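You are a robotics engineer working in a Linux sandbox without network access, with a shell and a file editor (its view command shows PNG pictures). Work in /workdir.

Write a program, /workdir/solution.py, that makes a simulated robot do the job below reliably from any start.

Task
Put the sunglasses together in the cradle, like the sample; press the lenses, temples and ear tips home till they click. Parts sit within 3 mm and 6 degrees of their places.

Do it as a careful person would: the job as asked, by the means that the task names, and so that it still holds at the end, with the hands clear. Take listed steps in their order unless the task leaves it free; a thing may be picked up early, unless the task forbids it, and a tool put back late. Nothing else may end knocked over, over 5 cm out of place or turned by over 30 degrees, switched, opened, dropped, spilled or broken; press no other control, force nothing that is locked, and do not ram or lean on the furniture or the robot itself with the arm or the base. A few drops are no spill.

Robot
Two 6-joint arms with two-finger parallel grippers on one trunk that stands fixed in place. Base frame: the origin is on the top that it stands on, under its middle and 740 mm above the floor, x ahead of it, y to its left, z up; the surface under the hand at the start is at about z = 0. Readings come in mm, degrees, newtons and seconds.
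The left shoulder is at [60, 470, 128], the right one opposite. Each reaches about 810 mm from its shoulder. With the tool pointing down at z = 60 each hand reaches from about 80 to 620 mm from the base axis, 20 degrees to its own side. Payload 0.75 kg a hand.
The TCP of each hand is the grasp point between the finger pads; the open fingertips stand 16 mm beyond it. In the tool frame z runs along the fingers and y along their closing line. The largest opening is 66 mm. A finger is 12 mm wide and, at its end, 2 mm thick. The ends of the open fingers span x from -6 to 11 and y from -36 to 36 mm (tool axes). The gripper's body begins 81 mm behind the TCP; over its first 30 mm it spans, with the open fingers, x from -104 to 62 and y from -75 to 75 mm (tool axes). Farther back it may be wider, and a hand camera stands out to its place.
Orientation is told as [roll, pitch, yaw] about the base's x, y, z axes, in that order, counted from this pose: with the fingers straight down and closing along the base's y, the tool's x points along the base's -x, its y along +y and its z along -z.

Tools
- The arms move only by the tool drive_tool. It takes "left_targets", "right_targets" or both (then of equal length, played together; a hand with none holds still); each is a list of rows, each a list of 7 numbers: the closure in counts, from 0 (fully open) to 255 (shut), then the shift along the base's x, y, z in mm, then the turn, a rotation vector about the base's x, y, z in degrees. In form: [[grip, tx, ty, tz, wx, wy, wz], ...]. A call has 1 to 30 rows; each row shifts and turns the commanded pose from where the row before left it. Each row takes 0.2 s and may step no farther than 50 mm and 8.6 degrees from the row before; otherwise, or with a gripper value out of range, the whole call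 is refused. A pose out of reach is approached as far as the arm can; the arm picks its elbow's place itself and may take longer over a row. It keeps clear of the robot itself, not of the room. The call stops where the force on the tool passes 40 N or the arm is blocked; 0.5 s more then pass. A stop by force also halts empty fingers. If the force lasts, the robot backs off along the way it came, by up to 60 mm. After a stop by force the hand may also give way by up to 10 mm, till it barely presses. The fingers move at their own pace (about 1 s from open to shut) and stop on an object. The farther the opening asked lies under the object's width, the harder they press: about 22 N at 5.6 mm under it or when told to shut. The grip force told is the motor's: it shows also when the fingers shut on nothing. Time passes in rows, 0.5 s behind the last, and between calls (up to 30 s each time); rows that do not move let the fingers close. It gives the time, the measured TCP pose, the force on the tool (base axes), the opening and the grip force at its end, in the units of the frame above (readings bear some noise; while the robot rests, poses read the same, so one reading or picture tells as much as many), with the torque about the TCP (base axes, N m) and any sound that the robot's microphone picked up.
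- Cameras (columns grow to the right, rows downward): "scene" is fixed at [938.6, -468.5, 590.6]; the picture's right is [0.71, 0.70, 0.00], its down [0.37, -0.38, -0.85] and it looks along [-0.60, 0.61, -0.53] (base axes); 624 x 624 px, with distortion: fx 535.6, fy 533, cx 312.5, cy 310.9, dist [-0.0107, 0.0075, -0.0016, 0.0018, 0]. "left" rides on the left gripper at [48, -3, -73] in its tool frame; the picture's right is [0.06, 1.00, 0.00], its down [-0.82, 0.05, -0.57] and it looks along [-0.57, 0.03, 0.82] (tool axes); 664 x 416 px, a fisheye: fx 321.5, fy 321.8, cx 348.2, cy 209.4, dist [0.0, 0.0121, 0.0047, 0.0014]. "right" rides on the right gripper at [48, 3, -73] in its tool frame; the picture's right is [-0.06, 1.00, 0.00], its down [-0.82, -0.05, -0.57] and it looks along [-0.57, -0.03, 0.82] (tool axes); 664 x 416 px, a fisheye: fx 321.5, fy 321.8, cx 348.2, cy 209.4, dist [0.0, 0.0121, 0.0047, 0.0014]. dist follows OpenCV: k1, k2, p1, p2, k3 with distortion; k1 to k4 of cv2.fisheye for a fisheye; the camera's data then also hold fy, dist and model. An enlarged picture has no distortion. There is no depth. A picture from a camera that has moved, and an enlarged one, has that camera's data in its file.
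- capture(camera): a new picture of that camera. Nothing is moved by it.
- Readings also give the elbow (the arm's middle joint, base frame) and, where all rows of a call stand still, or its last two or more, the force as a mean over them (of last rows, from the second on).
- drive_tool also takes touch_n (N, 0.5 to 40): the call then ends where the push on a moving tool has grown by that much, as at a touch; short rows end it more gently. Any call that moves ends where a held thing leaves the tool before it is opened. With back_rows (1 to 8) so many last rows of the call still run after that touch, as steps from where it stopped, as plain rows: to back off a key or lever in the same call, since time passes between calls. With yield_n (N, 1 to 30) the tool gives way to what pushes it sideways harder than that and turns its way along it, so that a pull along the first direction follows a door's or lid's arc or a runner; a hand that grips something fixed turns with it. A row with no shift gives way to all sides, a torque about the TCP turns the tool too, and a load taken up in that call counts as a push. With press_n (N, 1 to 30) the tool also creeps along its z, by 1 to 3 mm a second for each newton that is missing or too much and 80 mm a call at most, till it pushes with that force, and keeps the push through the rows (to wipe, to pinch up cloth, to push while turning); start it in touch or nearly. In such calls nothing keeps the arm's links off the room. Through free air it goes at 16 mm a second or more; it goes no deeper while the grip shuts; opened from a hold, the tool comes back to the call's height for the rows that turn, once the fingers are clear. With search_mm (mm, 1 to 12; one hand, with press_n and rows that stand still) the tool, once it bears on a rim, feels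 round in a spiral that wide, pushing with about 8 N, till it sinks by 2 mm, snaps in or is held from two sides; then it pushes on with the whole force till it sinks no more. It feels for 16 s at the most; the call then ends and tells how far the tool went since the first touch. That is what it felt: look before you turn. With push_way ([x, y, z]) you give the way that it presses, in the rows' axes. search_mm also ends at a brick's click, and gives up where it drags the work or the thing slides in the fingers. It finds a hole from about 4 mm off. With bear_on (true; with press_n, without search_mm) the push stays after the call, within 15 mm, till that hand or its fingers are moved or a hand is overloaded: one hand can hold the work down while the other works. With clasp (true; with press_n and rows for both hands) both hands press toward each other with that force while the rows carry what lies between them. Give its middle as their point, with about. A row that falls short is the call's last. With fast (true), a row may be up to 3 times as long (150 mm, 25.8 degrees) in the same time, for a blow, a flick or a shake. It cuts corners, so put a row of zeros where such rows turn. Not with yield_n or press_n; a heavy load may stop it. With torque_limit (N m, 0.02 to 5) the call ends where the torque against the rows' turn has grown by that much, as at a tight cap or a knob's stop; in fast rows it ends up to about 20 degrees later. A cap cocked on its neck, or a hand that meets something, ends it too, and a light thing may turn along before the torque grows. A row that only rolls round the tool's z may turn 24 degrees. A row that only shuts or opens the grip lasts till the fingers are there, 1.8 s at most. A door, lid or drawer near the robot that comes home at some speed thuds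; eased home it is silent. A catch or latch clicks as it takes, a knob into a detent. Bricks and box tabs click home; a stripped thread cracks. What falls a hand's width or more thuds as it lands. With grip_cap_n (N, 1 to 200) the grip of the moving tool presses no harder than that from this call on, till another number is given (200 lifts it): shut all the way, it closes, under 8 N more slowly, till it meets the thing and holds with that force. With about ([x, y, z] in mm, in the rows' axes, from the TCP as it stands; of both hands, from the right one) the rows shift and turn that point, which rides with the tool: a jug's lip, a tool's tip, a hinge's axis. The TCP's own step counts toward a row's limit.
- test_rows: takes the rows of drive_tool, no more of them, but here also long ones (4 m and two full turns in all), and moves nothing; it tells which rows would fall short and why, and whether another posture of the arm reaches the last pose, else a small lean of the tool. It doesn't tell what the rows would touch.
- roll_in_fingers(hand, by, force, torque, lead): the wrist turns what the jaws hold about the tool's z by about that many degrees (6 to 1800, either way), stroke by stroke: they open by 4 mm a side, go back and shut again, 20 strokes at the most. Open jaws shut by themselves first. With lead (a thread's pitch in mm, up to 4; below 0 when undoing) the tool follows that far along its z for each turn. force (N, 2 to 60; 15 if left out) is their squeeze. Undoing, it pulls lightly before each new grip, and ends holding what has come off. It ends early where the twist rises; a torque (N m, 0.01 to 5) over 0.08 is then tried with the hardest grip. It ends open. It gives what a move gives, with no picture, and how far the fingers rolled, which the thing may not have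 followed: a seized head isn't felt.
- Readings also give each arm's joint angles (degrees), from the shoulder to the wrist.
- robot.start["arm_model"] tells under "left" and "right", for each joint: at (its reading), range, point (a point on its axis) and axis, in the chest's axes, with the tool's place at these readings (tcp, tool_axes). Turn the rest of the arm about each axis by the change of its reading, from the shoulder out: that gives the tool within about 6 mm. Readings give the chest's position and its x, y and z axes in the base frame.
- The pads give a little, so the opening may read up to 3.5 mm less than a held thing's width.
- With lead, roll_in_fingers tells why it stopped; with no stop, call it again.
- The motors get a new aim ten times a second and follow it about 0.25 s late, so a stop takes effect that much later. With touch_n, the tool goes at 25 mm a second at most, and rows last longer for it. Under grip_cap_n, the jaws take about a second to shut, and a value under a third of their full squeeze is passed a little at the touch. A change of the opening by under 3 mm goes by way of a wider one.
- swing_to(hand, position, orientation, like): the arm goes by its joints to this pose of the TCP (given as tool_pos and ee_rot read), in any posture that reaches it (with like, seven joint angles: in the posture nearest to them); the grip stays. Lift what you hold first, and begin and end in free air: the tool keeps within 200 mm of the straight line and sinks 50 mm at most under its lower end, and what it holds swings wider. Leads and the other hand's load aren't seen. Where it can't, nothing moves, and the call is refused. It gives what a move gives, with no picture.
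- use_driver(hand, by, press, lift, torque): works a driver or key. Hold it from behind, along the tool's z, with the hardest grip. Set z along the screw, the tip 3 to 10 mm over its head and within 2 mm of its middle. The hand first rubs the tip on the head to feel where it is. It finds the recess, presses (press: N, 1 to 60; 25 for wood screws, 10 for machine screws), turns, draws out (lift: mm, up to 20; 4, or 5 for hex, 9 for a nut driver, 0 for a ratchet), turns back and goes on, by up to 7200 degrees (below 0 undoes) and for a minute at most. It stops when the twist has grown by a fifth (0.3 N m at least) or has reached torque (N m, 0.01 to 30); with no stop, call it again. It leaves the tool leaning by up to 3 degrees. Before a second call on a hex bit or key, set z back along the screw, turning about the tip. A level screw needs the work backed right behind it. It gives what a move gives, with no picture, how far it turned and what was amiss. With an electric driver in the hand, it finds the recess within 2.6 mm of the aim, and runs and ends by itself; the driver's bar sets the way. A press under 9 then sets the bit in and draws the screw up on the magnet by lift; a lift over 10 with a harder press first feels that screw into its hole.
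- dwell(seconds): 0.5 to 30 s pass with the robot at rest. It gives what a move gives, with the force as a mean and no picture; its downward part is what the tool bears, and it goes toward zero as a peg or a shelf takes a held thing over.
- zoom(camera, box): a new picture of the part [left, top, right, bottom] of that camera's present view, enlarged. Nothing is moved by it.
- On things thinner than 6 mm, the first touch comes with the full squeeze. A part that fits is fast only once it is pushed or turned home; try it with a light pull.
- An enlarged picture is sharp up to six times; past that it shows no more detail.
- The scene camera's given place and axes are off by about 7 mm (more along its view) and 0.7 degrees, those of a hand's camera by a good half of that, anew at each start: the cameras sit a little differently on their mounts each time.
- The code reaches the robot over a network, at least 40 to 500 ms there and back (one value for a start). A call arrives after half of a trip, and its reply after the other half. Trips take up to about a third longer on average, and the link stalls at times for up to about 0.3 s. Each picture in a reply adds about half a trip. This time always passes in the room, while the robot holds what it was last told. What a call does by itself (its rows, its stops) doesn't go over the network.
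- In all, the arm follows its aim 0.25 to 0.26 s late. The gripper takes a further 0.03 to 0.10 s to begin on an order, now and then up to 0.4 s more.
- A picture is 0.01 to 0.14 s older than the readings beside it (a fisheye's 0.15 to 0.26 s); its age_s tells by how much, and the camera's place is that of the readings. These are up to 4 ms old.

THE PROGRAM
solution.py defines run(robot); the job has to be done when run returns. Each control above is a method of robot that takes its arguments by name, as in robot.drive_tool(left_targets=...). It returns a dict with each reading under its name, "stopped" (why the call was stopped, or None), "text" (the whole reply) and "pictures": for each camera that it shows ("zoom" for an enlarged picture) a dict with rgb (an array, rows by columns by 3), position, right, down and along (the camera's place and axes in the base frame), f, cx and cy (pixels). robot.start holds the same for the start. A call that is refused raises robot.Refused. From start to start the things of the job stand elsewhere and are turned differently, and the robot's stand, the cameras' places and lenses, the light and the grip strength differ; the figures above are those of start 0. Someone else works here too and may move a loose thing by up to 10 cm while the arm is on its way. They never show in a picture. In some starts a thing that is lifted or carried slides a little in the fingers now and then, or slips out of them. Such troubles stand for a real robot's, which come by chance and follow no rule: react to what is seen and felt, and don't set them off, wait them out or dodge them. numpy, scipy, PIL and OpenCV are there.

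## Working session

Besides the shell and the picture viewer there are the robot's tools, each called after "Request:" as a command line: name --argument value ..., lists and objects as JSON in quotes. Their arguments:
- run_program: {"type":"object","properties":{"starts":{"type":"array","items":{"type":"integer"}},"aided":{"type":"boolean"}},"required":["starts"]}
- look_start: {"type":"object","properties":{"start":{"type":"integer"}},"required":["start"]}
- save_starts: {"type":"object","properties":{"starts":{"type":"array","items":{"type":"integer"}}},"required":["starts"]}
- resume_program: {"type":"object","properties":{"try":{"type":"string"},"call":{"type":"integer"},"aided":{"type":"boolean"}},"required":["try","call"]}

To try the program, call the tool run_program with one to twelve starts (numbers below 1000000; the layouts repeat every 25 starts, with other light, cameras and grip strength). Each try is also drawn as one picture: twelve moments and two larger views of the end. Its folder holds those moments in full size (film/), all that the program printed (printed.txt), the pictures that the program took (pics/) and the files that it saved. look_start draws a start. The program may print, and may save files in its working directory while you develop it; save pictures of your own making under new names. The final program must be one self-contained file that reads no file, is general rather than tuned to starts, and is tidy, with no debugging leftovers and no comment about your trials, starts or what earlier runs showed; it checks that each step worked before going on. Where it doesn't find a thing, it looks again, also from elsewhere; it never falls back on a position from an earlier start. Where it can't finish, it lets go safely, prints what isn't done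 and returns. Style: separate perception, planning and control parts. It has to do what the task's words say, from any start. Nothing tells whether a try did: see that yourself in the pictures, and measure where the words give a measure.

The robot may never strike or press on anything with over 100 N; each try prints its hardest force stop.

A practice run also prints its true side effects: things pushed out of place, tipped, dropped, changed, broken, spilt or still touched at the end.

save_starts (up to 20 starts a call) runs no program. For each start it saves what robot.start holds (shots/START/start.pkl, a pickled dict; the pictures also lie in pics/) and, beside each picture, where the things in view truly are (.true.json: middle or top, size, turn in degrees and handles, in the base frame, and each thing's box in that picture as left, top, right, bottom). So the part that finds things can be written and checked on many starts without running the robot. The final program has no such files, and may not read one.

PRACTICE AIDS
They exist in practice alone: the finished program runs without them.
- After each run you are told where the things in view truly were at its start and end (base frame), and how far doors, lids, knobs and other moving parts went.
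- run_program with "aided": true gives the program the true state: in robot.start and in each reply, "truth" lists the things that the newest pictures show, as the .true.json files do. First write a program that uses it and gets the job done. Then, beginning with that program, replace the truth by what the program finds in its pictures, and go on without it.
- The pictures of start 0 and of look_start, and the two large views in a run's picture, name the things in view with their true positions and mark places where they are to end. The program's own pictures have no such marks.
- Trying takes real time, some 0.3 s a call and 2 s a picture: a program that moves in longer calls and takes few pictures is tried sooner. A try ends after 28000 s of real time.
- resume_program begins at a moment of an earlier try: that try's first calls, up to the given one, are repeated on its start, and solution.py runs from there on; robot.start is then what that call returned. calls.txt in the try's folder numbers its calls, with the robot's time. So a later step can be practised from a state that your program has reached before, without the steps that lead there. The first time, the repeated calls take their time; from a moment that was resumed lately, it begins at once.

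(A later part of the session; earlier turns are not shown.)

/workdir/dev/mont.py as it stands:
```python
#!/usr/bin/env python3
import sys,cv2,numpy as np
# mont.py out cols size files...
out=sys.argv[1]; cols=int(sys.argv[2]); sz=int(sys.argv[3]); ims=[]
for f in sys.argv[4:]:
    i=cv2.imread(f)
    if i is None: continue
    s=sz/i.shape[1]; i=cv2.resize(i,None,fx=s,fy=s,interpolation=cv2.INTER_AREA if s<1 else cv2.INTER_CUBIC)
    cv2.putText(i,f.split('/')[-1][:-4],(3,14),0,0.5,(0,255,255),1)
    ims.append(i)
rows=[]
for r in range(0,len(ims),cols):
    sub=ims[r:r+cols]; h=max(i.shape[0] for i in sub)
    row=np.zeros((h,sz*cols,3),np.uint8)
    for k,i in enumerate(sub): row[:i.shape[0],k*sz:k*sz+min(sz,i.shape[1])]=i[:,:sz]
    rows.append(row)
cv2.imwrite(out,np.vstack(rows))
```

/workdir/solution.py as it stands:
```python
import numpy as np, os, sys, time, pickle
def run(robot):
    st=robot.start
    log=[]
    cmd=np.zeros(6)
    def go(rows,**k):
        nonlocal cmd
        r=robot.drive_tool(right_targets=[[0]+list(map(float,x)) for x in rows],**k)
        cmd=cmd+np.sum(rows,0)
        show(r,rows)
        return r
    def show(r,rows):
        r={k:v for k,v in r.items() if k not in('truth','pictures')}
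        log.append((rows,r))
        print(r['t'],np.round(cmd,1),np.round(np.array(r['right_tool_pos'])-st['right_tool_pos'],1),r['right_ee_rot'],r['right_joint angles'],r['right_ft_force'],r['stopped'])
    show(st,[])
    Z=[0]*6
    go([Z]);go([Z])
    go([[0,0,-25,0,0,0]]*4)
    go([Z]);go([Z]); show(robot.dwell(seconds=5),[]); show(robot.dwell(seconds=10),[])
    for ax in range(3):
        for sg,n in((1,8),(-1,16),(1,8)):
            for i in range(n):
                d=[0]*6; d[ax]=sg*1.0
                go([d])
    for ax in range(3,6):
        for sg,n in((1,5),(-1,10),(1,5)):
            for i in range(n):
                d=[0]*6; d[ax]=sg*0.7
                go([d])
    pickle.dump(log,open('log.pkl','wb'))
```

Request:
run_program --starts '[19]' --aided true

```text
start 19: the program ran to its end; ended at 138 s after 163 calls; force stops 0; side effects: none; picture: runs/004_start19/film.png
truly, at the start (base frame, mm): frame cradle middle [277.0, -45.0, 11.0], turned -163.0 degrees; sunglasses frame middle [443.0, -30.0, 7.0], turned 112.0 degrees; left tinted lens middle [305.0, -211.0, 19.0], turned 96.0 degrees; right tinted lens middle [315.0, -299.0, 19.0], turned 96.0 degrees; left temple middle [346.0, 231.0, 62.0], turned 83.0 degrees; right temple middle [355.0, 309.0, 62.0], turned 83.0 degrees; ear tip middle [438.0, 220.0, 41.0], turned 83.0 degrees; ear tip middle [447.0, 299.0, 41.0], turned 83.0 degrees; job tray middle [395.0, 265.0, 14.0], turned 83.0 degrees; job tray middle [266.0, -260.0, 8.0], turned 96.0 degrees; mounted sample middle [117.0, 160.0, 90.0], turned 116.0 degrees
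truly, at the end (base frame, mm): frame cradle middle [277.0, -45.0, 11.0], turned -163.0 degrees; sunglasses frame middle [443.0, -30.0, 7.0], turned 112.0 degrees; left tinted lens middle [305.0, -211.0, 19.0], turned 96.0 degrees; right tinted lens middle [315.0, -299.0, 19.0], turned 96.0 degrees; left temple middle [346.0, 231.0, 62.0], turned 83.0 degrees; right temple middle [355.0, 309.0, 62.0], turned 83.0 degrees; ear tip middle [438.0, 220.0, 41.0], turned 83.0 degrees; ear tip middle [447.0, 299.0, 41.0], turned 83.0 degrees; job tray middle [266.0, -260.0, 8.0], turned 96.0 degrees; job tray middle [395.0, 265.0, 14.0], turned 83.0 degrees; mounted sample middle [117.0, 160.0, 90.0], turned 116.0 degrees
-1.1, 0.9, 2.8] [53.5, 23.3, 0.0, 80.0, 0.1, 78.2, 50.6] [-2.4, -4.0, -0.8] None
126.9 [   0.     0.  -100.     0.     0.     3.5] [ -3.3  -1.9 -99.7] [-0.9, 0.8, 3.6] [53.5, 23.3, 0.0, 80.0, 0.1, 78.0, 49.9] [-2.7, -2.8, -0.9] None
127.7 [   0.     0.  -100.     0.     0.     2.8] [ -2.8  -1.5 -99.7] [-0.8, 0.7, 3.7] [53.5, 23.3, 0.0, 80.0, 0.1, 77.9, 49.7] [-2.1, -2.5, -0.7] None
128.4 [   0.     0.  -100.     0.     0.     2.1] [ -3.5  -2.7 -99.7] [-1.2, 0.9, 3.0] [53.5, 23.3, 0.0, 79.9, 0.0, 78.3, 50.4] [-4.7, -5.5, -2.1] None
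129.2 [   0.     0.  -100.     0.     0.     1.4] [ -3.4  -2.6 -99.6] [-1.1, 0.9, 2.3] [53.5, 23.3, 0.0, 79.9, 0.0, 78.3, 51.2] [-2.1, -3.7, -0.1] None
129.9 [   0.     0.  -100.     0.     0.     0.7] [ -3.4  -2.5 -99.6] [-1.1, 0.9, 1.6] [53.5, 23.3, 0.0, 79.9, 0.0, 78.3, 51.8] [-1.3, -3.5, -0.3] None
130.7 [   0.    0. -100.    0.    0.   -0.] [ -3.3  -2.4 -99.5] [-1.1, 0.8, 0.8] [53.5, 23.3, 0.0, 79.9, 0.0, 78.3, 52.6] [-1.6, -3.8, -0.2] None
131.5 [   0.     0.  -100.     0.     0.    -0.7] [ -3.3  -2.4 -99.5] [-1.1, 0.8, 0.2] [53.5, 23.3, 0.0, 79.9, 0.0, 78.3, 53.3] [-2.3, -3.4, 0.4] None
132.2 [   0.     0.  -100.     0.     0.    -1.4] [ -3.2  -2.3 -99.4] [-1.1, 0.8, -0.4] [53.5, 23.3, 0.0, 79.9, 0.0, 78.3, 53.9] [-1.0, -3.0, -0.2] None
133.0 [   0.     0.  -100.     0.     0.    -2.1] [ -2.7  -1.9 -99.4] [-1.0, 0.7, -1.3] [53.5, 23.3, 0.0, 79.9, 0.0, 78.1, 54.7] [-1.0, -2.3, 0.1] None
133.7 [   0.     0.  -100.     0.     0.    -2.8] [ -2.   -1.1 -99.2] [-0.8, 0.5, -1.9] [53.5, 23.3, 0.0, 79.8, 0.0, 77.9, 55.3] [0.9, 0.7, 0.7] None
134.5 [   0.     0.  -100.     0.     0.    -3.5] [ -3.7  -2.3 -99.3] [-1.2, 0.9, -2.6] [53.5, 23.3, 0.0, 79.8, 0.1, 78.4, 56.0] [-3.8, -5.4, -1.3] None
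135.2 [   0.     0.  -100.     0.     0.    -2.8] [ -3.6  -2.5 -99.2] [-1.3, 0.9, -2.7] [53.5, 23.3, 0.0, 79.8, 0.1, 78.4, 56.1] [-4.8, -6.2, -2.7] None
136.0 [   0.     0.  -100.     0.     0.    -2.1] [ -3.2  -2.  -99.1] [-1.1, 0.8, -1.9] [53.5, 23.3, 0.0, 79.8, 0.1, 78.3, 55.3] [-1.3, -2.8, 0.9] None
136.8 [   0.     0.  -100.     0.     0.    -1.4] [ -2.6  -1.2 -99.2] [-0.9, 0.7, -1.2] [53.5, 23.3, 0.0, 79.8, 0.1, 78.0, 54.6] [0.5, 1.6, 1.3] None
137.6 [   0.     0.  -100.     0.     0.    -0.7] [ -2.8  -2.  -99.4] [-1.1, 0.7, -1.0] [53.5, 23.3, 0.0, 79.8, 0.0, 78.3, 54.4] [-3.2, -4.2, -0.9] None
138.5 [   0.    0. -100.    0.    0.    0.] [ -2.5  -1.1 -99.1] [-0.8, 0.6, 0.0] [53.5, 23.3, 0.0, 79.8, 0.1, 78.0, 53.4] [-0.5, -1.2, -0.5] None
```

```bash
cd /workdir; d=$(ls -d runs/*|tail -1); ls $d; sed 's/  */ /g; s/, /,/g; s/None//' $d/printed.txt | head -110
```

```text
calls.txt
film
film.png
log.pkl
pics
printed.txt
solution.py
0.0 [0. 0. 0. 0. 0. 0.] [0. 0. 0.] [-1.0,0.8,0.3] [53.3,22.6,0.0,61.9,0.1,96.9,52.9] [-0.5,-0.5,0.1] 
0.8 [0. 0. 0. 0. 0. 0.] [ 0.4 0.6 -0.2] [-0.9,0.7,0.4] [53.3,22.6,0.0,61.9,0.1,96.7,52.9] [1.0,1.9,1.6] 
1.5 [0. 0. 0. 0. 0. 0.] [ 0.4 0.6 -0.2] [-0.9,0.7,0.4] [53.3,22.6,0.0,61.9,0.1,96.7,52.9] [1.3,2.0,1.9] 
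2.9 [ 0. 0. -100. 0. 0. 0.] [ -0.9 -0.8 -92.4] [-0.2,0.2,0.4] [53.3,22.8,0.0,79.3,0.1,78.3,52.9] [0.7,1.5,2.7] 
3.6 [ 0. 0. -100. 0. 0. 0.] [ -0.7 -0.6 -92.9] [-0.2,0.2,0.4] [53.3,22.8,0.0,79.4,0.1,78.2,52.9] [1.0,1.1,2.8] 
4.4 [ 0. 0. -100. 0. 0. 0.] [ -0.8 -0.7 -93. ] [-0.3,0.2,0.4] [53.3,22.8,0.0,79.4,0.1,78.1,52.9] [0.7,0.7,3.4] 
9.9 [ 0. 0. -100. 0. 0. 0.] [ -1.3 -1.1 -94.4] [-0.4,0.3,0.4] [53.3,22.9,0.0,79.5,0.1,78.1,52.9] [0.6,-0.1,1.7] 
20.5 [ 0. 0. -100. 0. 0. 0.] [ -1.6 -1.4 -95.9] [-0.6,0.5,0.4] [53.3,23.0,0.0,79.7,0.1,78.1,52.9] [-1.2,-1.4,1.4] 
21.2 [ 1. 0. -100. 0. 0. 0.] [ -1.4 -1.5 -96.6] [-0.6,0.5,0.4] [53.3,23.0,0.0,79.7,0.1,78.0,52.9] [-2.9,-2.8,0.0] 
22.0 [ 2. 0. -100. 0. 0. 0.] [ -1.4 -1.7 -97.2] [-0.7,0.5,0.4] [53.3,23.1,0.0,79.7,0.1,78.1,52.9] [-3.4,-5.0,-0.7] 
22.7 [ 3. 0. -100. 0. 0. 0.] [ -1.4 -1.8 -98.8] [-0.9,0.7,0.4] [53.3,23.4,0.0,79.7,0.1,78.1,52.9] [-5.3,-6.2,-1.7] 
23.5 [ 4. 0. -100. 0. 0. 0.] [ -0.4 -2.6 -98.8] [-0.9,0.7,0.3] [53.2,23.4,0.0,79.6,0.1,78.2,52.8] [-5.2,-7.1,-1.1] 
24.2 [ 5. 0. -100. 0. 0. 0.] [ -0.3 -2.5 -98.7] [-0.9,0.7,0.3] [53.2,23.4,0.0,79.6,0.1,78.2,52.8] [-5.0,-6.7,-2.1] 
25.0 [ 6. 0. -100. 0. 0. 0.] [ 1.1 -2. -98.2] [-0.9,0.7,0.3] [53.1,23.6,0.0,79.2,0.1,78.3,52.7] [-6.3,-6.3,-1.4] 
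25.8 [ 7. 0. -100. 0. 0. 0.] [ 2.8 -1.7 -98.1] [-0.9,0.7,0.3] [52.9,23.8,0.0,78.8,0.1,78.5,52.6] [-5.9,-7.1,-1.1] 
26.5 [ 8. 0. -100. 0. 0. 0.] [ 3. -1.7 -98.1] [-0.9,0.7,0.3] [52.9,23.8,0.0,78.8,0.1,78.5,52.5] [-4.2,-4.6,-0.6] 
27.3 [ 7. 0. -100. 0. 0. 0.] [ 3.1 -1.6 -98.1] [-0.9,0.7,0.3] [52.9,23.8,0.0,78.8,0.1,78.5,52.5] [-4.9,-5.3,-0.7] 
28.0 [ 6. 0. -100. 0. 0. 0.] [ 3.5 -1.1 -98. ] [-0.6,0.5,0.3] [52.9,23.8,0.0,78.8,0.1,78.2,52.5] [0.1,-0.4,0.7] 
28.8 [ 5. 0. -100. 0. 0. 0.] [ 3.5 -1.1 -98. ] [-0.6,0.5,0.3] [52.9,23.8,0.0,78.8,0.1,78.2,52.5] [-1.1,-1.3,0.3] 
29.5 [ 4. 0. -100. 0. 0. 0.] [ 3.5 -1.1 -98.1] [-0.6,0.5,0.3] [52.9,23.8,0.0,78.8,0.1,78.2,52.5] [-0.5,1.2,0.8] 
30.3 [ 3. 0. -100. 0. 0. 0.] [ 3.5 -1.1 -98.2] [-0.6,0.5,0.3] [52.9,23.8,0.0,78.8,0.0,78.2,52.5] [2.6,4.1,2.5] 
31.0 [ 2. 0. -100. 0. 0. 0.] [ 3.4 -1.2 -98.5] [-0.6,0.5,0.3] [52.9,23.8,0.0,78.9,0.0,78.2,52.5] [3.3,2.8,1.8] 
31.8 [ 1. 0. -100. 0. 0. 0.] [ 3.3 -1.1 -98.8] [-0.7,0.5,0.3] [52.9,23.8,0.0,78.9,0.0,78.2,52.5] [3.1,4.3,1.5] 
32.5 [ 0. 0. -100. 0. 0. 0.] [ 1.5 -1.2 -99.9] [-0.8,0.7,0.4] [53.1,23.8,0.0,79.1,0.0,78.2,52.7] [4.4,6.3,0.8] 
33.3 [ -1. 0. -100. 0. 0. 0.] [-1.000e-01 -1.200e+00 -1.015e+02] [-1.0,0.8,0.4] [53.2,23.8,0.0,79.5,0.0,78.0,52.8] [4.3,5.9,0.2] 
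34.0 [ -2. 0. -100. 0. 0. 0.] [ -0.9 -1.6 -102.4] [-1.1,0.9,0.3] [53.3,23.8,0.0,79.7,0.0,78.0,52.9] [5.8,6.3,0.5] 
34.8 [ -3. 0. -100. 0. 0. 0.] [ -1.6 -2.2 -104.2] [-1.2,0.9,0.3] [53.3,23.8,0.0,80.0,0.0,77.7,52.9] [6.4,6.9,-0.3] 
35.5 [ -4. 0. -100. 0. 0. 0.] [ -3.3 -1.3 -104.3] [-1.2,0.9,0.4] [53.5,23.8,0.0,80.1,0.0,77.7,53.1] [5.7,6.6,0.7] 
36.3 [ -5. 0. -100. 0. 0. 0.] [ -3.7 -1.9 -105.3] [-1.3,1.0,0.4] [53.6,23.7,0.0,80.3,0.0,77.7,53.1] [5.7,7.8,0.0] 
37.1 [ -6. 0. -100. 0. 0. 0.] [ -5.4 -2.2 -105.1] [-1.3,1.0,0.4] [53.7,23.5,0.0,80.6,0.0,77.6,53.3] [7.1,8.2,-0.2] 
37.8 [ -7. 0. -100. 0. 0. 0.] [ -6. -2. -105.1] [-1.4,1.0,0.4] [53.8,23.5,0.0,80.7,0.0,77.6,53.3] [6.3,8.5,-0.6] 
38.6 [ -8. 0. -100. 0. 0. 0.] [ -7.4 -1.4 -105. ] [-1.4,1.0,0.4] [54.0,23.4,0.0,80.8,0.0,77.5,53.5] [7.4,7.7,0.1] 
39.3 [ -7. 0. -100. 0. 0. 0.] [ -7.5 -1.5 -104.9] [-1.4,1.0,0.4] [54.0,23.4,0.0,80.8,0.0,77.5,53.5] [4.7,6.4,0.7] 
40.1 [ -6. 0. -100. 0. 0. 0.] [ -7.6 -1.5 -104.9] [-1.4,1.0,0.4] [54.0,23.4,0.0,80.8,0.0,77.5,53.5] [4.7,6.2,0.0] 
40.8 [ -5. 0. -100. 0. 0. 0.] [ -7.6 -1.5 -104.8] [-1.4,1.0,0.4] [54.0,23.4,0.0,80.8,0.0,77.5,53.5] [4.3,6.1,-1.1] 
41.6 [ -4. 0. -100. 0. 0. 0.] [ -7.7 -1.8 -104.7] [-1.4,1.0,0.4] [54.0,23.4,0.0,80.8,0.0,77.6,53.5] [1.3,2.5,-2.2] 
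42.3 [ -3. 0. -100. 0. 0. 0.] [ -8. -2.1 -104.6] [-1.5,1.1,0.4] [54.0,23.4,0.0,80.8,0.0,77.7,53.5] [-1.9,-2.3,-2.2] 
43.1 [ -2. 0. -100. 0. 0. 0.] [ -6.5 -3. -104.4] [-1.5,1.1,0.3] [53.8,23.3,0.0,80.8,0.0,77.8,53.4] [-1.7,-1.2,-2.5] 
43.8 [ -1. 0. -100. 0. 0. 0.] [ -5.2 -3. -102.8] [-1.4,1.0,0.3] [53.6,23.3,0.0,80.5,0.0,77.9,53.3] [-3.8,-2.9,-2.5] 
44.6 [ 0. 0. -100. 0. 0. 0.] [ -5. -2.8 -102.6] [-1.4,1.0,0.3] [53.6,23.3,0.0,80.5,0.0,77.9,53.2] [-4.0,-4.9,-2.8] 
45.4 [ 0. 1. -100. 0. 0. 0.] [ -4.9 -2.5 -102.4] [-1.3,1.0,0.3] [53.6,23.3,0.0,80.4,0.0,77.9,53.2] [-3.7,-5.4,-2.9] 
46.1 [ 0. 2. -100. 0. 0. 0.] [ -3.8 -1.5 -100.1] [-1.1,0.8,0.3] [53.6,23.3,0.0,79.9,0.0,78.1,53.2] [-5.1,-5.9,-2.3] 
46.9 [ 0. 3. -100. 0. 0. 0.] [ -3.7 -1.4 -100. ] [-1.1,0.8,0.3] [53.6,23.3,0.0,79.9,0.0,78.1,53.2] [-3.4,-5.5,-0.4] 
47.6 [ 0. 4. -100. 0. 0. 0.] [ -2.8 0.1 -98.8] [-0.9,0.7,0.3] [53.6,23.5,0.0,79.4,0.0,78.2,53.2] [-4.8,-8.5,-1.5] 
48.4 [ 0. 5. -100. 0. 0. 0.] [ -2.1 0.8 -98.9] [-0.9,0.7,0.3] [53.6,23.7,0.0,79.0,0.0,78.4,53.2] [-6.1,-7.8,-2.0] 
49.1 [ 0. 6. -100. 0. 0. 0.] [ -2. 0.9 -98.8] [-0.9,0.7,0.3] [53.6,23.7,0.0,79.0,0.0,78.4,53.2] [-5.2,-7.1,-0.6] 
49.9 [ 0. 7. -100. 0. 0. 0.] [ -1.4 2.1 -98.8] [-0.9,0.7,0.3] [53.6,24.0,0.0,78.7,0.0,78.6,53.2] [-4.8,-7.4,-1.9] 
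50.6 [ 0. 8. -100. 0. 0. 0.] [ -0.4 3.3 -99. ] [-0.9,0.7,0.3] [53.6,24.3,0.0,78.2,0.0,78.7,53.2] [-5.9,-8.0,-0.9] 
51.4 [ 0. 7. -100. 0. 0. 0.] [ -0.4 3.6 -99. ] [-0.9,0.7,0.3] [53.6,24.3,0.0,78.1,0.0,78.7,53.2] [-0.9,-1.8,0.7] 
52.1 [ 0. 6. -100. 0. 0. 0.] [ -0.2 3.8 -99. ] [-0.9,0.6,0.3] [53.6,24.3,0.0,78.1,0.0,78.6,53.2] [0.0,0.4,0.9] 
52.9 [ 0. 5. -100. 0. 0. 0.] [ -0.4 4. -99.2] [-0.8,0.6,0.3] [53.6,24.4,0.0,78.1,0.0,78.5,53.2] [1.9,2.1,1.3] 
53.7 [ 0. 4. -100. 0. 0. 0.] [ -0.7 3.2 -101.1] [-0.9,0.7,0.3] [53.6,24.3,0.0,78.5,0.0,78.3,53.2] [4.6,5.1,1.2] 
54.4 [ 0. 3. -100. 0. 0. 0.] [ -0.8 3.1 -101.1] [-0.9,0.7,0.3] [53.6,24.3,0.0,78.5,0.0,78.3,53.2] [2.9,4.6,1.4] 
55.2 [ 0. 2. -100. 0. 0. 0.] [ -0.8 2.7 -101.6] [-1.0,0.7,0.3] [53.6,24.3,0.0,78.6,0.0,78.3,53.2] [3.7,5.9,0.9] 
55.9 [ 0. 1. -100. 0. 0. 0.] [ -1.1 2.3 -102.1] [-1.1,0.8,0.3] [53.6,24.3,0.0,78.8,0.0,78.3,53.2] [4.0,7.0,1.0] 
56.7 [ 0. 0. -100. 0. 0. 0.] [ -1.7 0.8 -104.6] [-1.3,1.0,0.3] [53.6,24.3,0.0,79.3,0.0,78.0,53.2] [6.2,7.4,0.3] 
57.5 [ 0. -1. -100. 0. 0. 0.] [ -1.9 -0.2 -105.6] [-1.4,1.0,0.3] [53.5,24.3,0.0,79.5,0.0,78.0,53.1] [5.6,7.8,0.5] 
58.2 [ 0. -2. -100. 0. 0. 0.] [ -2.3 -1.1 -105. ] [-1.4,1.0,0.3] [53.5,24.1,0.0,79.7,0.0,78.0,53.1] [5.4,8.2,-0.7] 
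59.0 [ 0. -3. -100. 0. 0. 0.] [ -2.4 -1.5 -105.1] [-1.4,1.0,0.3] [53.4,24.0,0.0,79.9,0.0,77.8,53.1] [6.0,9.1,0.9] 
59.7 [ 0. -4. -100. 0. 0. 0.] [ -3.1 -3.5 -105. ] [-1.3,1.0,0.3] [53.4,23.6,0.0,80.5,0.0,77.6,53.0] [5.6,8.7,-0.2] 
60.5 [ 0. -5. -100. 0. 0. 0.] [ -3.2 -4. -104.7] [-1.4,1.0,0.3] [53.3,23.5,0.0,80.7,0.0,77.6,53.0] [5.8,9.6,0.7] 
61.2 [ 0. -6. -100. 0. 0. 0.] [ -3.2 -4.2 -104.7] [-1.4,1.0,0.3] [53.3,23.5,0.0,80.7,0.0,77.6,53.0] [5.4,8.0,0.9] 
62.0 [ 0. -7. -100. 0. 0. 0.] [ -2.9 -6.1 -104.8] [-1.4,1.0,0.3] [53.2,23.2,0.0,81.1,0.0,77.5,52.8] [5.4,8.6,1.0] 
62.7 [ 0. -8. -100. 0. 0. 0.] [ -2.9 -6.9 -104.8] [-1.4,1.1,0.3] [53.1,23.1,0.0,81.3,0.0,77.4,52.8] [5.2,8.0,0.6] 
63.5 [ 0. -7. -100. 0. 0. 0.] [ -2.9 -7. -104.8] [-1.4,1.1,0.3] [53.1,23.1,0.0,81.3,0.0,77.4,52.8] [2.6,4.4,-0.9] 
64.2 [ 0. -6. -100. 0. 0. 0.] [ -3. -7.2 -104.7] [-1.4,1.1,0.3] [53.1,23.0,0.0,81.3,0.0,77.4,52.8] [1.1,1.0,-1.5] 
65.0 [ 0. -5. -100. 0. 0. 0.] [ -3. -7.2 -104.6] [-1.4,1.1,0.3] [53.1,23.0,0.0,81.3,0.0,77.4,52.8] [1.9,2.2,-1.2] 
65.7 [ 0. -4. -100. 0. 0. 0.] [ -3. -7.2 -104.5] [-1.4,1.1,0.3] [53.1,23.0,0.0,81.3,0.0,77.4,52.8] [-0.4,0.0,-2.0] 
66.5 [ 0. -3. -100. 0. 0. 0.] [ -3. -7.3 -104.3] [-1.4,1.1,0.3] [53.1,23.0,0.0,81.3,0.0,77.5,52.8] [-2.2,-4.0,-2.2] 
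67.2 [ 0. -2. -100. 0. 0. 0.] [ -3.1 -6.8 -103.2] [-1.4,1.0,0.3] [53.1,23.0,0.0,81.1,0.0,77.6,52.8] [-3.2,-4.7,-3.3] 
68.0 [ 0. -1. -100. 0. 0. 0.] [ -1.9 -5.3 -100.6] [-1.1,0.8,0.3] [53.1,23.0,0.0,80.6,0.0,77.8,52.8] [-4.0,-5.1,-1.6] 
68.8 [ 0. 0. -100. 0. 0. 0.] [ -1.6 -4.8 -99.8] [-1.0,0.8,0.3] [53.1,23.0,0.0,80.4,0.0,77.9,52.8] [-4.3,-5.6,-1.9] 
69.5 [ 0. 0. -99. 0. 0. 0.] [ -1.6 -4.4 -99.2] [-1.0,0.7,0.4] [53.2,23.0,0.0,80.3,0.0,77.9,52.8] [-3.9,-7.0,-2.2] 
70.3 [ 0. 0. -98. 0. 0. 0.] [ -1.8 -4.2 -98.5] [-1.0,0.8,0.4] [53.2,23.0,0.0,80.1,0.0,78.2,52.8] [-4.3,-6.7,-2.3] 
71.0 [ 0. 0. -97. 0. 0. 0.] [ -1.4 -3.8 -96.9] [-1.0,0.7,0.4] [53.2,23.0,0.0,79.8,0.0,78.4,52.8] [-3.5,-7.1,-1.5] 
71.8 [ 0. 0. -96. 0. 0. 0.] [ -1.7 -4. -96.6] [-1.1,0.8,0.4] [53.2,23.0,0.0,79.8,0.0,78.6,52.8] [-3.7,-5.9,-2.3] 
72.5 [ 0. 0. -95. 0. 0. 0.] [ -1.9 -4.4 -96.5] [-1.2,0.9,0.4] [53.2,23.0,0.0,79.7,0.0,78.8,52.8] [-4.4,-5.8,-2.9] 
73.3 [ 0. 0. -94. 0. 0. 0.] [ -1.9 -4.1 -95.5] [-1.2,0.9,0.4] [53.2,23.0,0.0,79.5,0.0,78.9,52.8] [-3.7,-5.9,-1.9] 
74.0 [ 0. 0. -93. 0. 0. 0.] [ -2.3 -4.6 -95.3] [-1.3,1.0,0.4] [53.2,23.1,0.0,79.5,0.0,79.2,52.8] [-3.2,-5.8,-2.0] 
74.8 [ 0. 0. -92. 0. 0. 0.] [ -2.3 -4.5 -95.1] [-1.3,1.0,0.4] [53.2,23.1,0.0,79.5,0.0,79.2,52.8] [-3.2,-4.4,-3.3] 
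75.5 [ 0. 0. -93. 0. 0. 0.] [ -2.2 -4.4 -95. ] [-1.3,1.0,0.4] [53.2,23.1,0.0,79.4,0.0,79.2,52.8] [-3.5,-4.7,-2.6] 
76.3 [ 0. 0. -94. 0. 0. 0.] [ -2.3 -4.4 -95. ] [-1.3,1.0,0.4] [53.2,23.1,0.0,79.4,0.0,79.2,52.8] [-2.0,-4.3,-2.2] 
77.1 [ 0. 0. -95. 0. 0. 0.] [ -1.5 -3.6 -95. ] [-1.1,0.8,0.4] [53.2,23.1,0.0,79.4,0.0,78.9,52.8] [-1.5,-2.5,-1.0] 
77.8 [ 0. 0. -96. 0. 0. 0.] [ -1.1 -3.1 -95. ] [-0.9,0.7,0.4] [53.2,23.1,0.0,79.4,0.0,78.7,52.8] [-1.1,-0.9,-0.4] 
78.6 [ 0. 0. -97. 0. 0. 0.] [ -0.7 -2.2 -95. ] [-0.7,0.5,0.4] [53.2,23.1,0.0,79.4,0.0,78.5,52.8] [1.1,2.0,1.4] 
79.3 [ 0. 0. -98. 0. 0. 0.] [ -0.7 -2.2 -95. ] [-0.7,0.5,0.4] [53.2,23.1,0.0,79.4,0.0,78.5,52.8] [-0.9,-2.1,0.6] 
80.1 [ 0. 0. -99. 0. 0. 0.] [ -0.5 -1.9 -95.1] [-0.7,0.5,0.4] [53.3,23.1,0.0,79.4,0.0,78.4,52.8] [-0.9,-0.6,1.3] 
80.8 [ 0. 0. -100. 0. 0. 0.] [ -0.2 -1.4 -95.3] [-0.6,0.4,0.4] [53.3,23.1,0.0,79.4,0.0,78.2,52.8] [-0.6,-0.5,2.1] 
81.6 [ 0. 0. -101. 0. 0. 0.] [ 0.1 -0.9 -95.3] [-0.4,0.3,0.4] [53.3,23.1,0.0,79.4,0.0,78.0,52.8] [0.9,0.3,1.9] 
82.3 [ 0. 0. -102. 0. 0. 0.] [ -0.3 -1. -96.5] [-0.4,0.3,0.4] [53.3,23.1,0.0,79.6,0.0,77.8,52.8] [2.4,2.2,2.8] 
83.1 [ 0. 0. -103. 0. 0. 0.] [ -0.4 -1.2 -97.7] [-0.4,0.3,0.4] [53.3,23.1,0.0,79.9,0.0,77.6,52.8] [1.0,2.0,2.1] 
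83.8 [ 0. 0. -104. 0. 0. 0.] [ -0.5 -1.5 -98.9] [-0.4,0.3,0.4] [53.3,23.1,0.0,80.1,0.0,77.3,52.8] [1.5,2.3,2.6] 
84.6 [ 0. 0. -105. 0. 0. 0.] [ -0.5 -1.4 -99.9] [-0.4,0.3,0.4] [53.3,23.1,0.0,80.2,0.0,77.1,52.8] [2.0,1.7,2.8] 
85.3 [ 0. 0. -106. 0. 0. 0.] [ -0.5 -1.3 -100.4] [-0.3,0.2,0.4] [53.3,23.1,0.0,80.3,0.0,77.0,52.8] [1.4,2.1,2.2] 
86.1 [ 0. 0. -107. 0. 0. 0.] [ -0.2 -1.2 -101.2] [-0.2,0.2,0.4] [53.3,23.1,0.0,80.5,0.0,76.7,52.8] [1.0,1.7,2.9] 
86.9 [ 0. 0. -108. 0. 0. 0.] [-1.000e-01 -1.000e+00 -1.017e+02] [-0.2,0.1,0.4] [53.3,23.2,0.0,80.5,0.0,76.6,52.8] [0.2,0.9,2.9] 
87.6 [ 0. 0. -107. 0. 0. 0.] [ -0.5 -1.5 -101.9] [-0.3,0.2,0.4] [53.3,23.2,0.0,80.5,0.0,76.7,52.8] [-0.2,-1.7,1.7] 
88.4 [ 0. 0. -106. 0. 0. 0.] [ -0.7 -1.7 -102.1] [-0.4,0.3,0.4] [53.3,23.2,0.0,80.5,0.0,76.8,52.8] [-0.2,-0.1,1.0] 
89.1 [ 0. 0. -105. 0. 0. 0.] [ -1.2 -2.4 -102.2] [-0.6,0.4,0.4] [53.3,23.2,0.0,80.5,0.0,77.0,52.8] [-1.8,-2.4,-0.3] 
89.9 [ 0. 0. -104. 0. 0. 0.] [ -1.6 -2.9 -102.2] [-0.8,0.6,0.4] [53.3,23.2,0.0,80.5,0.0,77.2,52.8] [-3.2,-4.2,-1.1] 
90.6 [ 0. 0. -103. 0. 0. 0.] [ -2.3 -3.6 -102.4] [-1.0,0.8,0.4] [53.3,23.2,0.0,80.5,0.0,77.5,52.8] [-4.6,-7.1,-2.7] 
91.4 [ 0. 0. -102. 0. 0. 0.] [ -2.3 -3.5 -102.3] [-1.0,0.8,0.4] [53.3,23.2,0.0,80.5,0.0,77.6,52.8] [-3.7,-4.7,-1.0] 
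92.1 [ 0. 0. -101. 0. 0. 0.] [ -2.2 -3.6 -101.6] [-1.1,0.8,0.4] [53.3,23.3,0.0,80.4,0.0,77.8,52.8] [-4.6,-5.9,-0.8] 
92.9 [ 0. 0. -100. 0. 0. 0.] [ -2.4 -3.8 -101.1] [-1.2,0.9,0.4] [53.3,23.3,0.0,80.2,0.0,78.0,52.8] [-4.3,-5.5,-2.6] 
93.7 [ 0. 0. -100. 0.7 0. 0. ] [ -3. -2.2 -100.8] [-0.7,1.1,0.3] [53.3,23.3,0.0,80.2,0.5,77.8,52.8] [-1.8,-1.5,-0.4] 
94.4 [ 0. 0. -100. 1.4 0. 0. ] [ -1.9 1.2 -101.8] [0.4,0.9,0.3] [53.2,23.3,0.0,80.4,1.0,76.5,52.6] [3.5,6.0,-0.3] 
95.2 [ 0. 0. -100. 2.1 0. 0. ] [ -2.2 0.3 -105.1] [0.7,1.3,0.3] [53.0,23.2,0.0,81.0,1.5,75.9,52.3] [5.0,7.4,0.0] 
95.9 [ 0. 0. -100. 2.8 0. 0. ] [ -2.8 0.3 -105.2] [1.2,1.1,0.3] [52.9,22.9,0.0,81.7,1.7,75.1,52.2] [6.2,9.5,-0.3] 
96.7 [ 0. 0. -100. 3.5 0. 0. ] [ -1.8 0. -105.6] [2.0,1.2,0.3] [52.6,22.5,0.0,82.3,2.3,74.3,51.6] [5.3,7.9,0.4] 
97.4 [ 0. 0. -100. 2.8 0. 0. ] [ -1.2 -2. -105.6] [1.6,1.0,0.4] [52.5,22.5,0.0,82.3,1.9,74.6,51.6] [1.2,0.5,-2.3] 
```

```bash
cd /workdir; cat > dev/kin.py <<'E'
import numpy as np
from scipy.spatial.transform import Rotation as Ro
DOWN=np.diag([-1.,1,-1])
def rv(v):
    v=np.asarray(v,float); a=np.linalg.norm(v)
    if a<1e-12: return np.eye(3)
    x,y,z=v/a; K=np.array([[0,-z,y],[z,0,-x],[-y,x,0]])
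    return np.eye(3)+np.sin(a)*K+(1-np.cos(a))*K@K
def lg(R): return Ro.from_matrix(R).as_rotvec()
def pose(R=None,p=None):
    T=np.eye(4)
    if R is not None: T[:3,:3]=R
    if p is not None: T[:3,3]=p
    return T
def read(r,h): return pose(Ro.from_euler('xyz',r[h+'_ee_rot'],degrees=True).as_matrix()@DOWN,r[h+'_tool_pos'])
class Kin:
    def __init__(s,st,h):
        m=st['arm_model'][h]; k=[0,1,3,4,5,6]; c=np.array([0,0,st['chest position'][2]])
        s.q0=np.radians(m['at'])[k]; s.pt=np.array(m['point'])[k]+c; s.ax=np.array(m['axis'])[k]; s.ax/=np.linalg.norm(s.ax,axis=1)[:,None]
        s.T0=pose(Ro.from_matrix(np.array(m['tool_axes']).T).as_matrix(),np.array(m['tcp'])+c)
    def fk(s,q):
        T=np.eye(4); P=[];A=[]
        for i in range(6):
            P.append(T[:3,:3]@s.pt[i]+T[:3,3]);A.append(T[:3,:3]@s.ax[i])
            R=rv(s.ax[i]*(q[i]-s.q0[i])); T=T@pose(R,s.pt[i]-R@s.pt[i])
        T=T@s.T0; P=np.array(P);A=np.array(A)
        return T,np.vstack([np.cross(A,T[:3,3]-P).T,A.T])
    def ik(s,G,q):
        q=q.copy()
        for i in range(20):
            T,J=s.fk(q); e=np.r_[G[:3,3]-T[:3,3],lg(G[:3,:3]@T[:3,:3].T)]
            d=np.linalg.solve(J,e); q+=d*min(1,0.4/np.abs(d).max()) if np.abs(d).max()>0 else 0
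            if np.abs(d).max()<1e-7: break
        return q
E
cat > /tmp/b.py <<'E'
import sys; sys.path.insert(0,'/workdir/dev')
from kin import *
import pickle, matplotlib; matplotlib.use('Agg'); import matplotlib.pyplot as plt
log=pickle.load(open('/workdir/runs/004_start19/log.pkl','rb'))
st=log[0][1]; K=Kin(st,'right'); C=read(st,'right'); q=K.q0.copy(); qc=q.copy()
O=[]
for rows,r in log:
    for x in rows:
        C[:3,3]+=x[:3]; C[:3,:3]=rv(np.radians(x[3:]))@C[:3,:3]
    qc=K.ik(C,qc); q=K.ik(read(r,'right'),q); T,J=K.fk(q)
    tau=J.T@np.r_[np.array(r['right_ft_force'])/1000,r['right_ft_torque']]
    O.append(np.r_[np.degrees(qc),np.degrees(q),tau,np.array(r['right_joint angles'])[[0,1,3,4,5,6]]])
O=np.array(O)[3:]
f,a=plt.subplots(6,2,figsize=(16,13),width_ratios=[3,1])
for j in range(6):
    a[j,0].plot(O[:,j],'.-');a[j,0].plot(O[:,6+j],'.-');a[j,0].plot(O[:,18+j],'k,');a[j,1].plot(O[:,j]-O[:,6+j],O[:,12+j],'.'); a[j,1].grid()
plt.tight_layout();plt.savefig('/tmp/p.png',dpi=90)
E
python3 /tmp/b.py
```

```text
Traceback (most recent call last):
  File "/tmp/b.py", line 3, in <module>
    import pickle, matplotlib; matplotlib.use('Agg'); import matplotlib.pyplot as plt
    ^^^^^^^^^^^^^^^^^^^^^^^^^
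ModuleNotFoundError: No module named 'matplotlib'
```

```bash
cd /workdir; pip list 2>/dev/null | head -30; which gcc g++ cc; cat > dev/plot.py <<'E'
import numpy as np,cv2
COL=[(200,60,0),(0,0,220),(0,150,0),(0,140,220),(160,0,160),(90,90,90)]
def panel(series,w=700,h=180,title='',line=True):
    im=np.full((h,w,3),255,np.uint8)
    S=[(np.arange(len(s)),np.asarray(s)) if not isinstance(s,tuple) else (np.asarray(s[0]),np.asarray(s[1])) for s in series]
    X=np.concatenate([s[0] for s in S]);Y=np.concatenate([s[1] for s in S])
    x0,x1,y0,y1=np.nanmin(X),np.nanmax(X)+1e-9,np.nanmin(Y),np.nanmax(Y)+1e-9
    fx=lambda x:(50+(x-x0)/(x1-x0)*(w-60)); fy=lambda y:(h-18-(y-y0)/(y1-y0)*(h-30))
    def ticks(a,b):
        s=10**np.floor(np.log10((b-a)/2.5)); s*= 5 if (b-a)/s>15 else 2 if (b-a)/s>7 else 1
        return np.arange(np.ceil(a/s),np.floor(b/s)+1)*s
    for t in ticks(y0,y1): cv2.line(im,(50,int(fy(t))),(w,int(fy(t))),(220,)*3); cv2.putText(im,f'{t:.4g}',(2,int(fy(t))+4),0,.35,(0,0,0))
    for t in ticks(x0,x1): cv2.line(im,(int(fx(t)),0),(int(fx(t)),h-14),(220,)*3); cv2.putText(im,f'{t:.4g}',(int(fx(t))-8,h-3),0,.35,(0,0,0))
    for k,(x,y) in enumerate(S):
        ok=np.isfinite(y); P=np.c_[fx(x[ok]),fy(y[ok])].round().astype(np.int32)
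        if line: cv2.polylines(im,[P],False,COL[k%6],1,cv2.LINE_AA)
        for p in P: cv2.circle(im,tuple(map(int,p)),2 if len(P)<400 else 0,COL[k%6],-1)
    cv2.putText(im,title,(55,11),0,.4,(0,0,0))
    return im
def save(rows,f='/tmp/p.png'): cv2.imwrite(f,np.vstack([np.hstack(r) for r in rows]))
E
sed -i 's/^import pickle, matplotlib.*/import pickle; from plot import */; /^f,a=plt/,$d' /tmp/b.py
cat >> /tmp/b.py <<'E'
save([[panel([O[:,j],O[:,6+j]],1000,170,f'q{j}'),panel([(O[:,j]-O[:,6+j],O[:,12+j])],300,170,line=False)] for j in range(6)])
E
python3 /tmp/b.py
```

```text
which: no gcc in (/usr/local/sbin:/usr/local/bin:/usr/sbin:/usr/bin:/sbin:/bin)
which: no g++ in (/usr/local/sbin:/usr/local/bin:/usr/sbin:/usr/bin:/sbin:/bin)
which: no cc in (/usr/local/sbin:/usr/local/bin:/usr/sbin:/usr/bin:/sbin:/bin)
```

View /tmp/p.png

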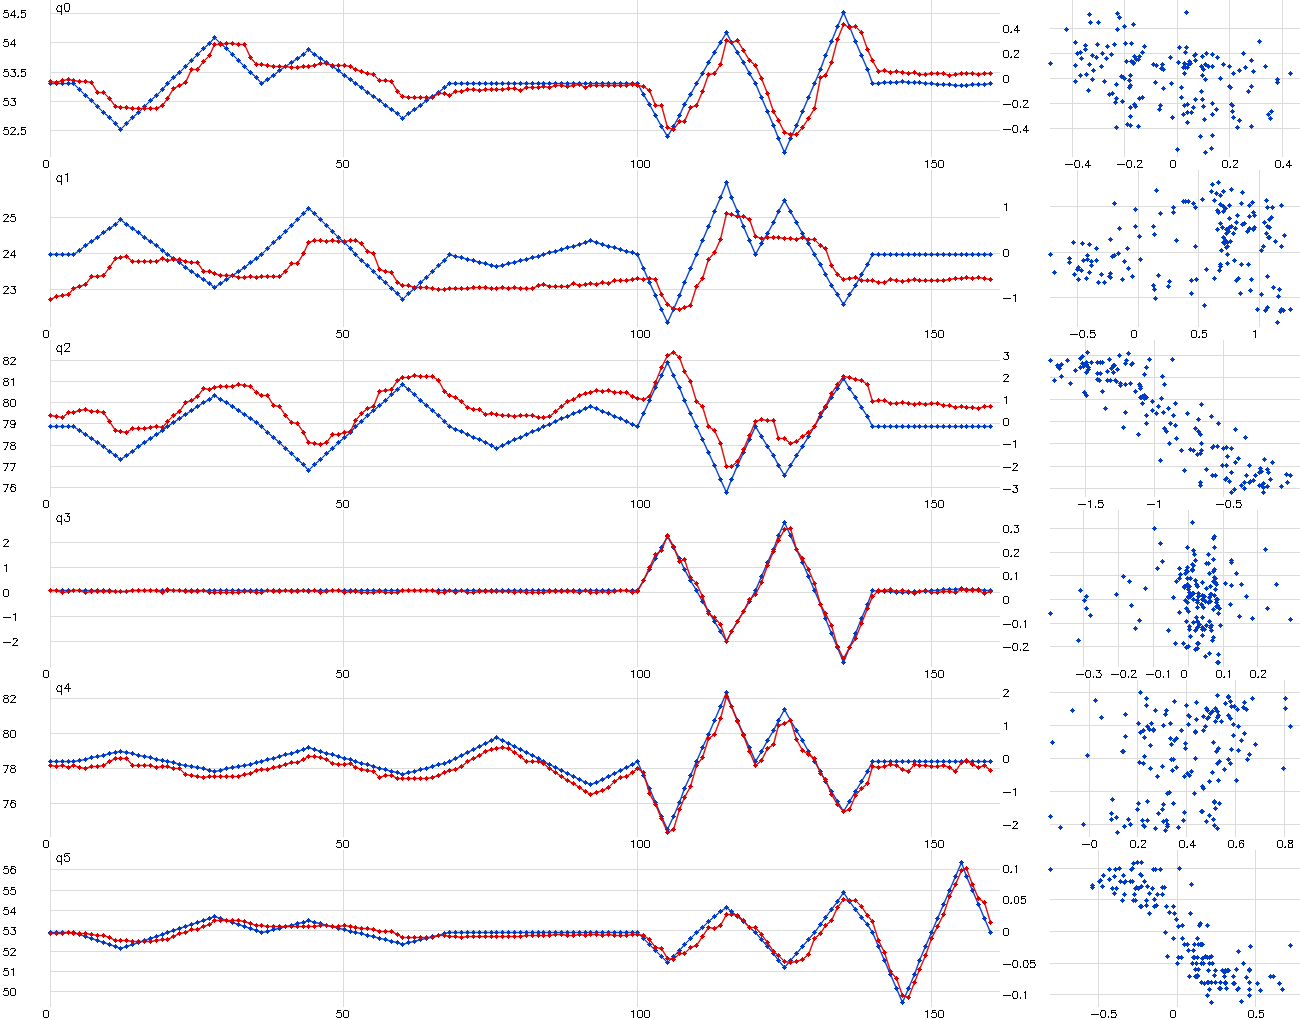

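```bash
cd /workdir
cat > dev/explib.py <<'E'
import pickle, cv2
def zoom_box(pic,n,half):
    """box of fisheye pic whose enlargement covers pinhole window n+-half"""
    K=np.array([[pic['f'],0,pic['cx']],[0,pic['fy'],pic['cy']],[0,0,1]]);D=np.array(pic['dist'],float)
    want=np.array([n[0]-half,n[1]-half,n[0]+half,n[1]+half])
    b=cv2.fisheye.distortPoints(want.reshape(1,2,2),K,D).ravel()
    for i in range(30):
        c=cv2.fisheye.undistortPoints(np.array([[b[[0,1]],b[[2,1]],b[[0,3]],b[[2,3]]]]),K,D)[0]
        got=np.r_[c.min(0),c.max(0)]
        b+=0.6*(want-got)*pic['f']/(1+n[0]**2+n[1]**2+2*half**2)
    return [float(np.clip(b[0],0,663)),float(np.clip(b[1],0,415)),float(np.clip(b[2],1,664)),float(np.clip(b[3],1,416))]
def down(p,yaw,pitch=0): return pose(rv([0,0,np.radians(yaw)])@rv([0,np.radians(pitch),0])@DOWN,p)
class Arm:
    def __init__(s,robot,h):
        s.r=robot;s.h=h;s.last=robot.start;s.C=read(robot.start,h);s.g=0;s.K=Kin(robot.start,h);s.pic=robot.start['pictures'][h]
        p=s.pic; s.cam=np.linalg.inv(s.C)@pose(np.c_[p['right'],p['down'],p['along']],p['position'])
    def T(s): return read(s.last,s.h)
    def rows(s,rows,**k):
        for i in range(0,len(rows),30):
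            s.last=s.r.drive_tool(**{s.h+'_targets':[[int(s.g)]+[float(v) for v in x] for x in rows[i:i+30]]},**k)
            if s.last['stopped']: print('STOP',s.last['stopped'])
            ex=[l for l in s.last['text'].split('\n') if not l.startswith(('t:','left_','right_','chest','left joints','right joints'))]
            if ex: print('  EXTRA',ex)
        for x in rows:
            s.C[:3,3]+=x[:3]; s.C[:3,:3]=rv(np.radians(x[3:]))@s.C[:3,:3]
        return s.last
    def go(s,G,step=35,settle=0,**k):
        d=G[:3,3]-s.C[:3,3]; w=np.degrees(lg(G[:3,:3]@s.C[:3,:3].T))
        n=int(max(1,np.ceil(np.linalg.norm(d)/step),np.ceil(np.linalg.norm(w)/8)))
        return s.rows([np.r_[d,w]/n]*n+[np.zeros(6)]*settle,**k)
    def grip(s,g,**k):
        s.g=g; return s.rows([np.zeros(6)]*2,**k)
    def zoom_at(s,P,rad):
        c=np.linalg.inv(s.T()@s.cam)@np.r_[P,1]
        return s.zoom_n(c[:2]/c[2],rad/c[2])
    def zoom_n(s,n,half):
        r=s.r.zoom(camera=s.h,box=zoom_box(s.pic,n,half)); return r['pictures']['zoom']
    def view(s,P,dist,yaw,ang,pitch=0):
        """camera dist from P, view ray ang deg from vertical"""
        G=down([0,0,0],yaw,pitch); a=np.radians(ang); y=np.radians(yaw)
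        c=np.array(P)-dist*np.array([np.sin(a)*np.cos(y),np.sin(a)*np.sin(y),-np.cos(a)])
        G[:3,3]=c-G[:3,:3]@s.cam[:3,3]
        return G
E
cat > dev/e1.py <<'E'
def run(robot):
    R=Arm(robot,'right');L=Arm(robot,'left')
    tr={t['name']:t for t in robot.start['truth']}
    log=[]
    def shot(A,P,rad,name):
        p=A.zoom_at(P,rad); p['tool']=A.T(); p['name']=name; p['h']=A.h; log.append(p)
    L.go(down([300,300,260],0))
    c=np.array([277,-45,12.])
    for yaw in (-20,40,107,170):
        R.go(R.view(c,230,yaw,12,20),settle=2); shot(R,c,110,'cradle')
    c=np.array([443,-30,4.])
    for yaw in (170,112,60,22,-40):
        R.go(R.view(c,190,yaw,15,15),settle=2); shot(R,c,85,'frame')
    u=np.array([np.cos(np.radians(112)),np.sin(np.radians(112)),0])
    for yaw,ang,pit in ((22,0,20),(22,45,0),(112,45,0)):
        P=c-u*38
        R.go(R.view(P,160,yaw,ang,pit),settle=2); shot(R,P,42,'rim'); shot(R,c-u*68+[0,0,6],25,'socket')
    for c in (np.array([305,-211,20.]),np.array([315,-299,20.])):
      for yaw,ang,pit in ((96,45,0),(6,45,0),(6,0,20)):
        R.go(R.view(c,160,yaw,ang,pit),settle=2); shot(R,c,32,'lens')
    c=np.array([266,-260,5.])
    R.go(R.view(c,300,6,0,30),settle=2); shot(R,c,130,'ltray')
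    for c in (np.array([346,231,65.]),):
      for yaw in (-7,-97):
        L.go(L.view(c,230,yaw,55,-25),settle=2); shot(L,c,55,'temple'); shot(L,c+[0,0,40],15,'templetop')
    c=np.array([438,220,41.])
    L.go(down([380,300,260],-97))
    for yaw in (-97,-50):
        L.go(L.view(c,250,yaw,55,-25),settle=2); shot(L,c,38,'tip')
    c=np.array([395,265,15.])
    L.go(L.view(c,300,-7,0,30),settle=2); shot(L,c,130,'ttray')
    # fingers
    R.go(down([350,-70,150],0)); L.go(down([350,110,150],-90,-50),settle=2)
    shot(L,R.T()[:3,3],60,'fingers'); p=R.zoom_n([0,-0.05],0.5); p['name']='own0'; log.append(p)
    R.go(down([350,-70,150],90),settle=2); shot(L,R.T()[:3,3],60,'fingers')
    R.grip(128); print(R.last['right_gripper_width']); p=R.zoom_n([0,-0.05],0.3); p['name']='own128'; log.append(p)
    R.grip(255); print(R.last['right_gripper_width']);shot(L,R.T()[:3,3],40,'fingers'); p=R.zoom_n([0,-0.05],0.2); p['name']='own255'; log.append(p)
    R.go(down([350,-70,150],0),settle=2);shot(L,R.T()[:3,3]+[0,0,60],130,'hand');shot(L,R.T()[:3,3],40,'fingers')
    pickle.dump(log,open('log.pkl','wb'))
E
cat dev/kin.py dev/explib.py dev/e1.py > solution.py
```

```text
(no output)
```

Request:
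run_program --starts '[19]' --aided true

```text
start 19: the program ran to its end; ended at 70 s after 69 calls; force stops 0; side effects: none; picture: runs/005_start19/film.png
truly, at the start (base frame, mm): frame cradle middle [277.0, -45.0, 11.0], turned -163.0 degrees; sunglasses frame middle [443.0, -30.0, 7.0], turned 112.0 degrees; left tinted lens middle [305.0, -211.0, 19.0], turned 96.0 degrees; right tinted lens middle [315.0, -299.0, 19.0], turned 96.0 degrees; left temple middle [346.0, 231.0, 62.0], turned 83.0 degrees; right temple middle [355.0, 309.0, 62.0], turned 83.0 degrees; ear tip middle [438.0, 220.0, 41.0], turned 83.0 degrees; ear tip middle [447.0, 299.0, 41.0], turned 83.0 degrees; job tray middle [395.0, 265.0, 14.0], turned 83.0 degrees; job tray middle [266.0, -260.0, 8.0], turned 96.0 degrees; mounted sample middle [117.0, 160.0, 90.0], turned 116.0 degrees
truly, at the end (base frame, mm): frame cradle middle [277.0, -45.0, 11.0], turned -163.0 degrees; sunglasses frame middle [443.0, -30.0, 7.0], turned 112.0 degrees; left tinted lens middle [305.0, -211.0, 19.0], turned 96.0 degrees; right tinted lens middle [315.0, -299.0, 19.0], turned 96.0 degrees; left temple middle [346.0, 231.0, 62.0], turned 83.0 degrees; right temple middle [355.0, 309.0, 62.0], turned 83.0 degrees; ear tip middle [438.0, 220.0, 41.0], turned 83.0 degrees; ear tip middle [447.0, 299.0, 41.0], turned 83.0 degrees; job tray middle [395.0, 265.0, 14.0], turned 83.0 degrees; job tray middle [266.0, -260.0, 8.0], turned 96.0 degrees; mounted sample middle [117.0, 160.0, 90.0], turned 116.0 degrees
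  EXTRA ['right hand out of reach, approached as far as the arm can: row 2 (row 2: the arm is stretched; short by 2.0 mm and 7.0 degrees)']
  EXTRA ['right hand out of reach, approached as far as the arm can: row 1 (row 1: the arm is stretched; short by 1.0 mm and 5.0 degrees)']
  EXTRA ['right hand out of reach, approached as far as the arm can: row 1 (row 1: the arm is stretched; short by 2.0 mm and 5.0 degrees)']
  EXTRA ['right hand out of reach, approached as far as the arm can: row 1 (row 1: the arm is stretched; short by 3.0 mm and 7.0 degrees)']
  EXTRA ['right hand out of reach, approached as far as the arm can: row 2 (row 2: joint 6 at its end (1 is at the shoulder); short by 6.0 mm and 6.0 degrees)']
32.9
0.0
```

```bash
cd /workdir; d=runs/005_start19; f=($(ls $d/pics/*zoom.png)); echo ${#f[@]}; dev/mont.py /tmp/m.jpg 7 280 ${f[@]}
```

```text
37
```

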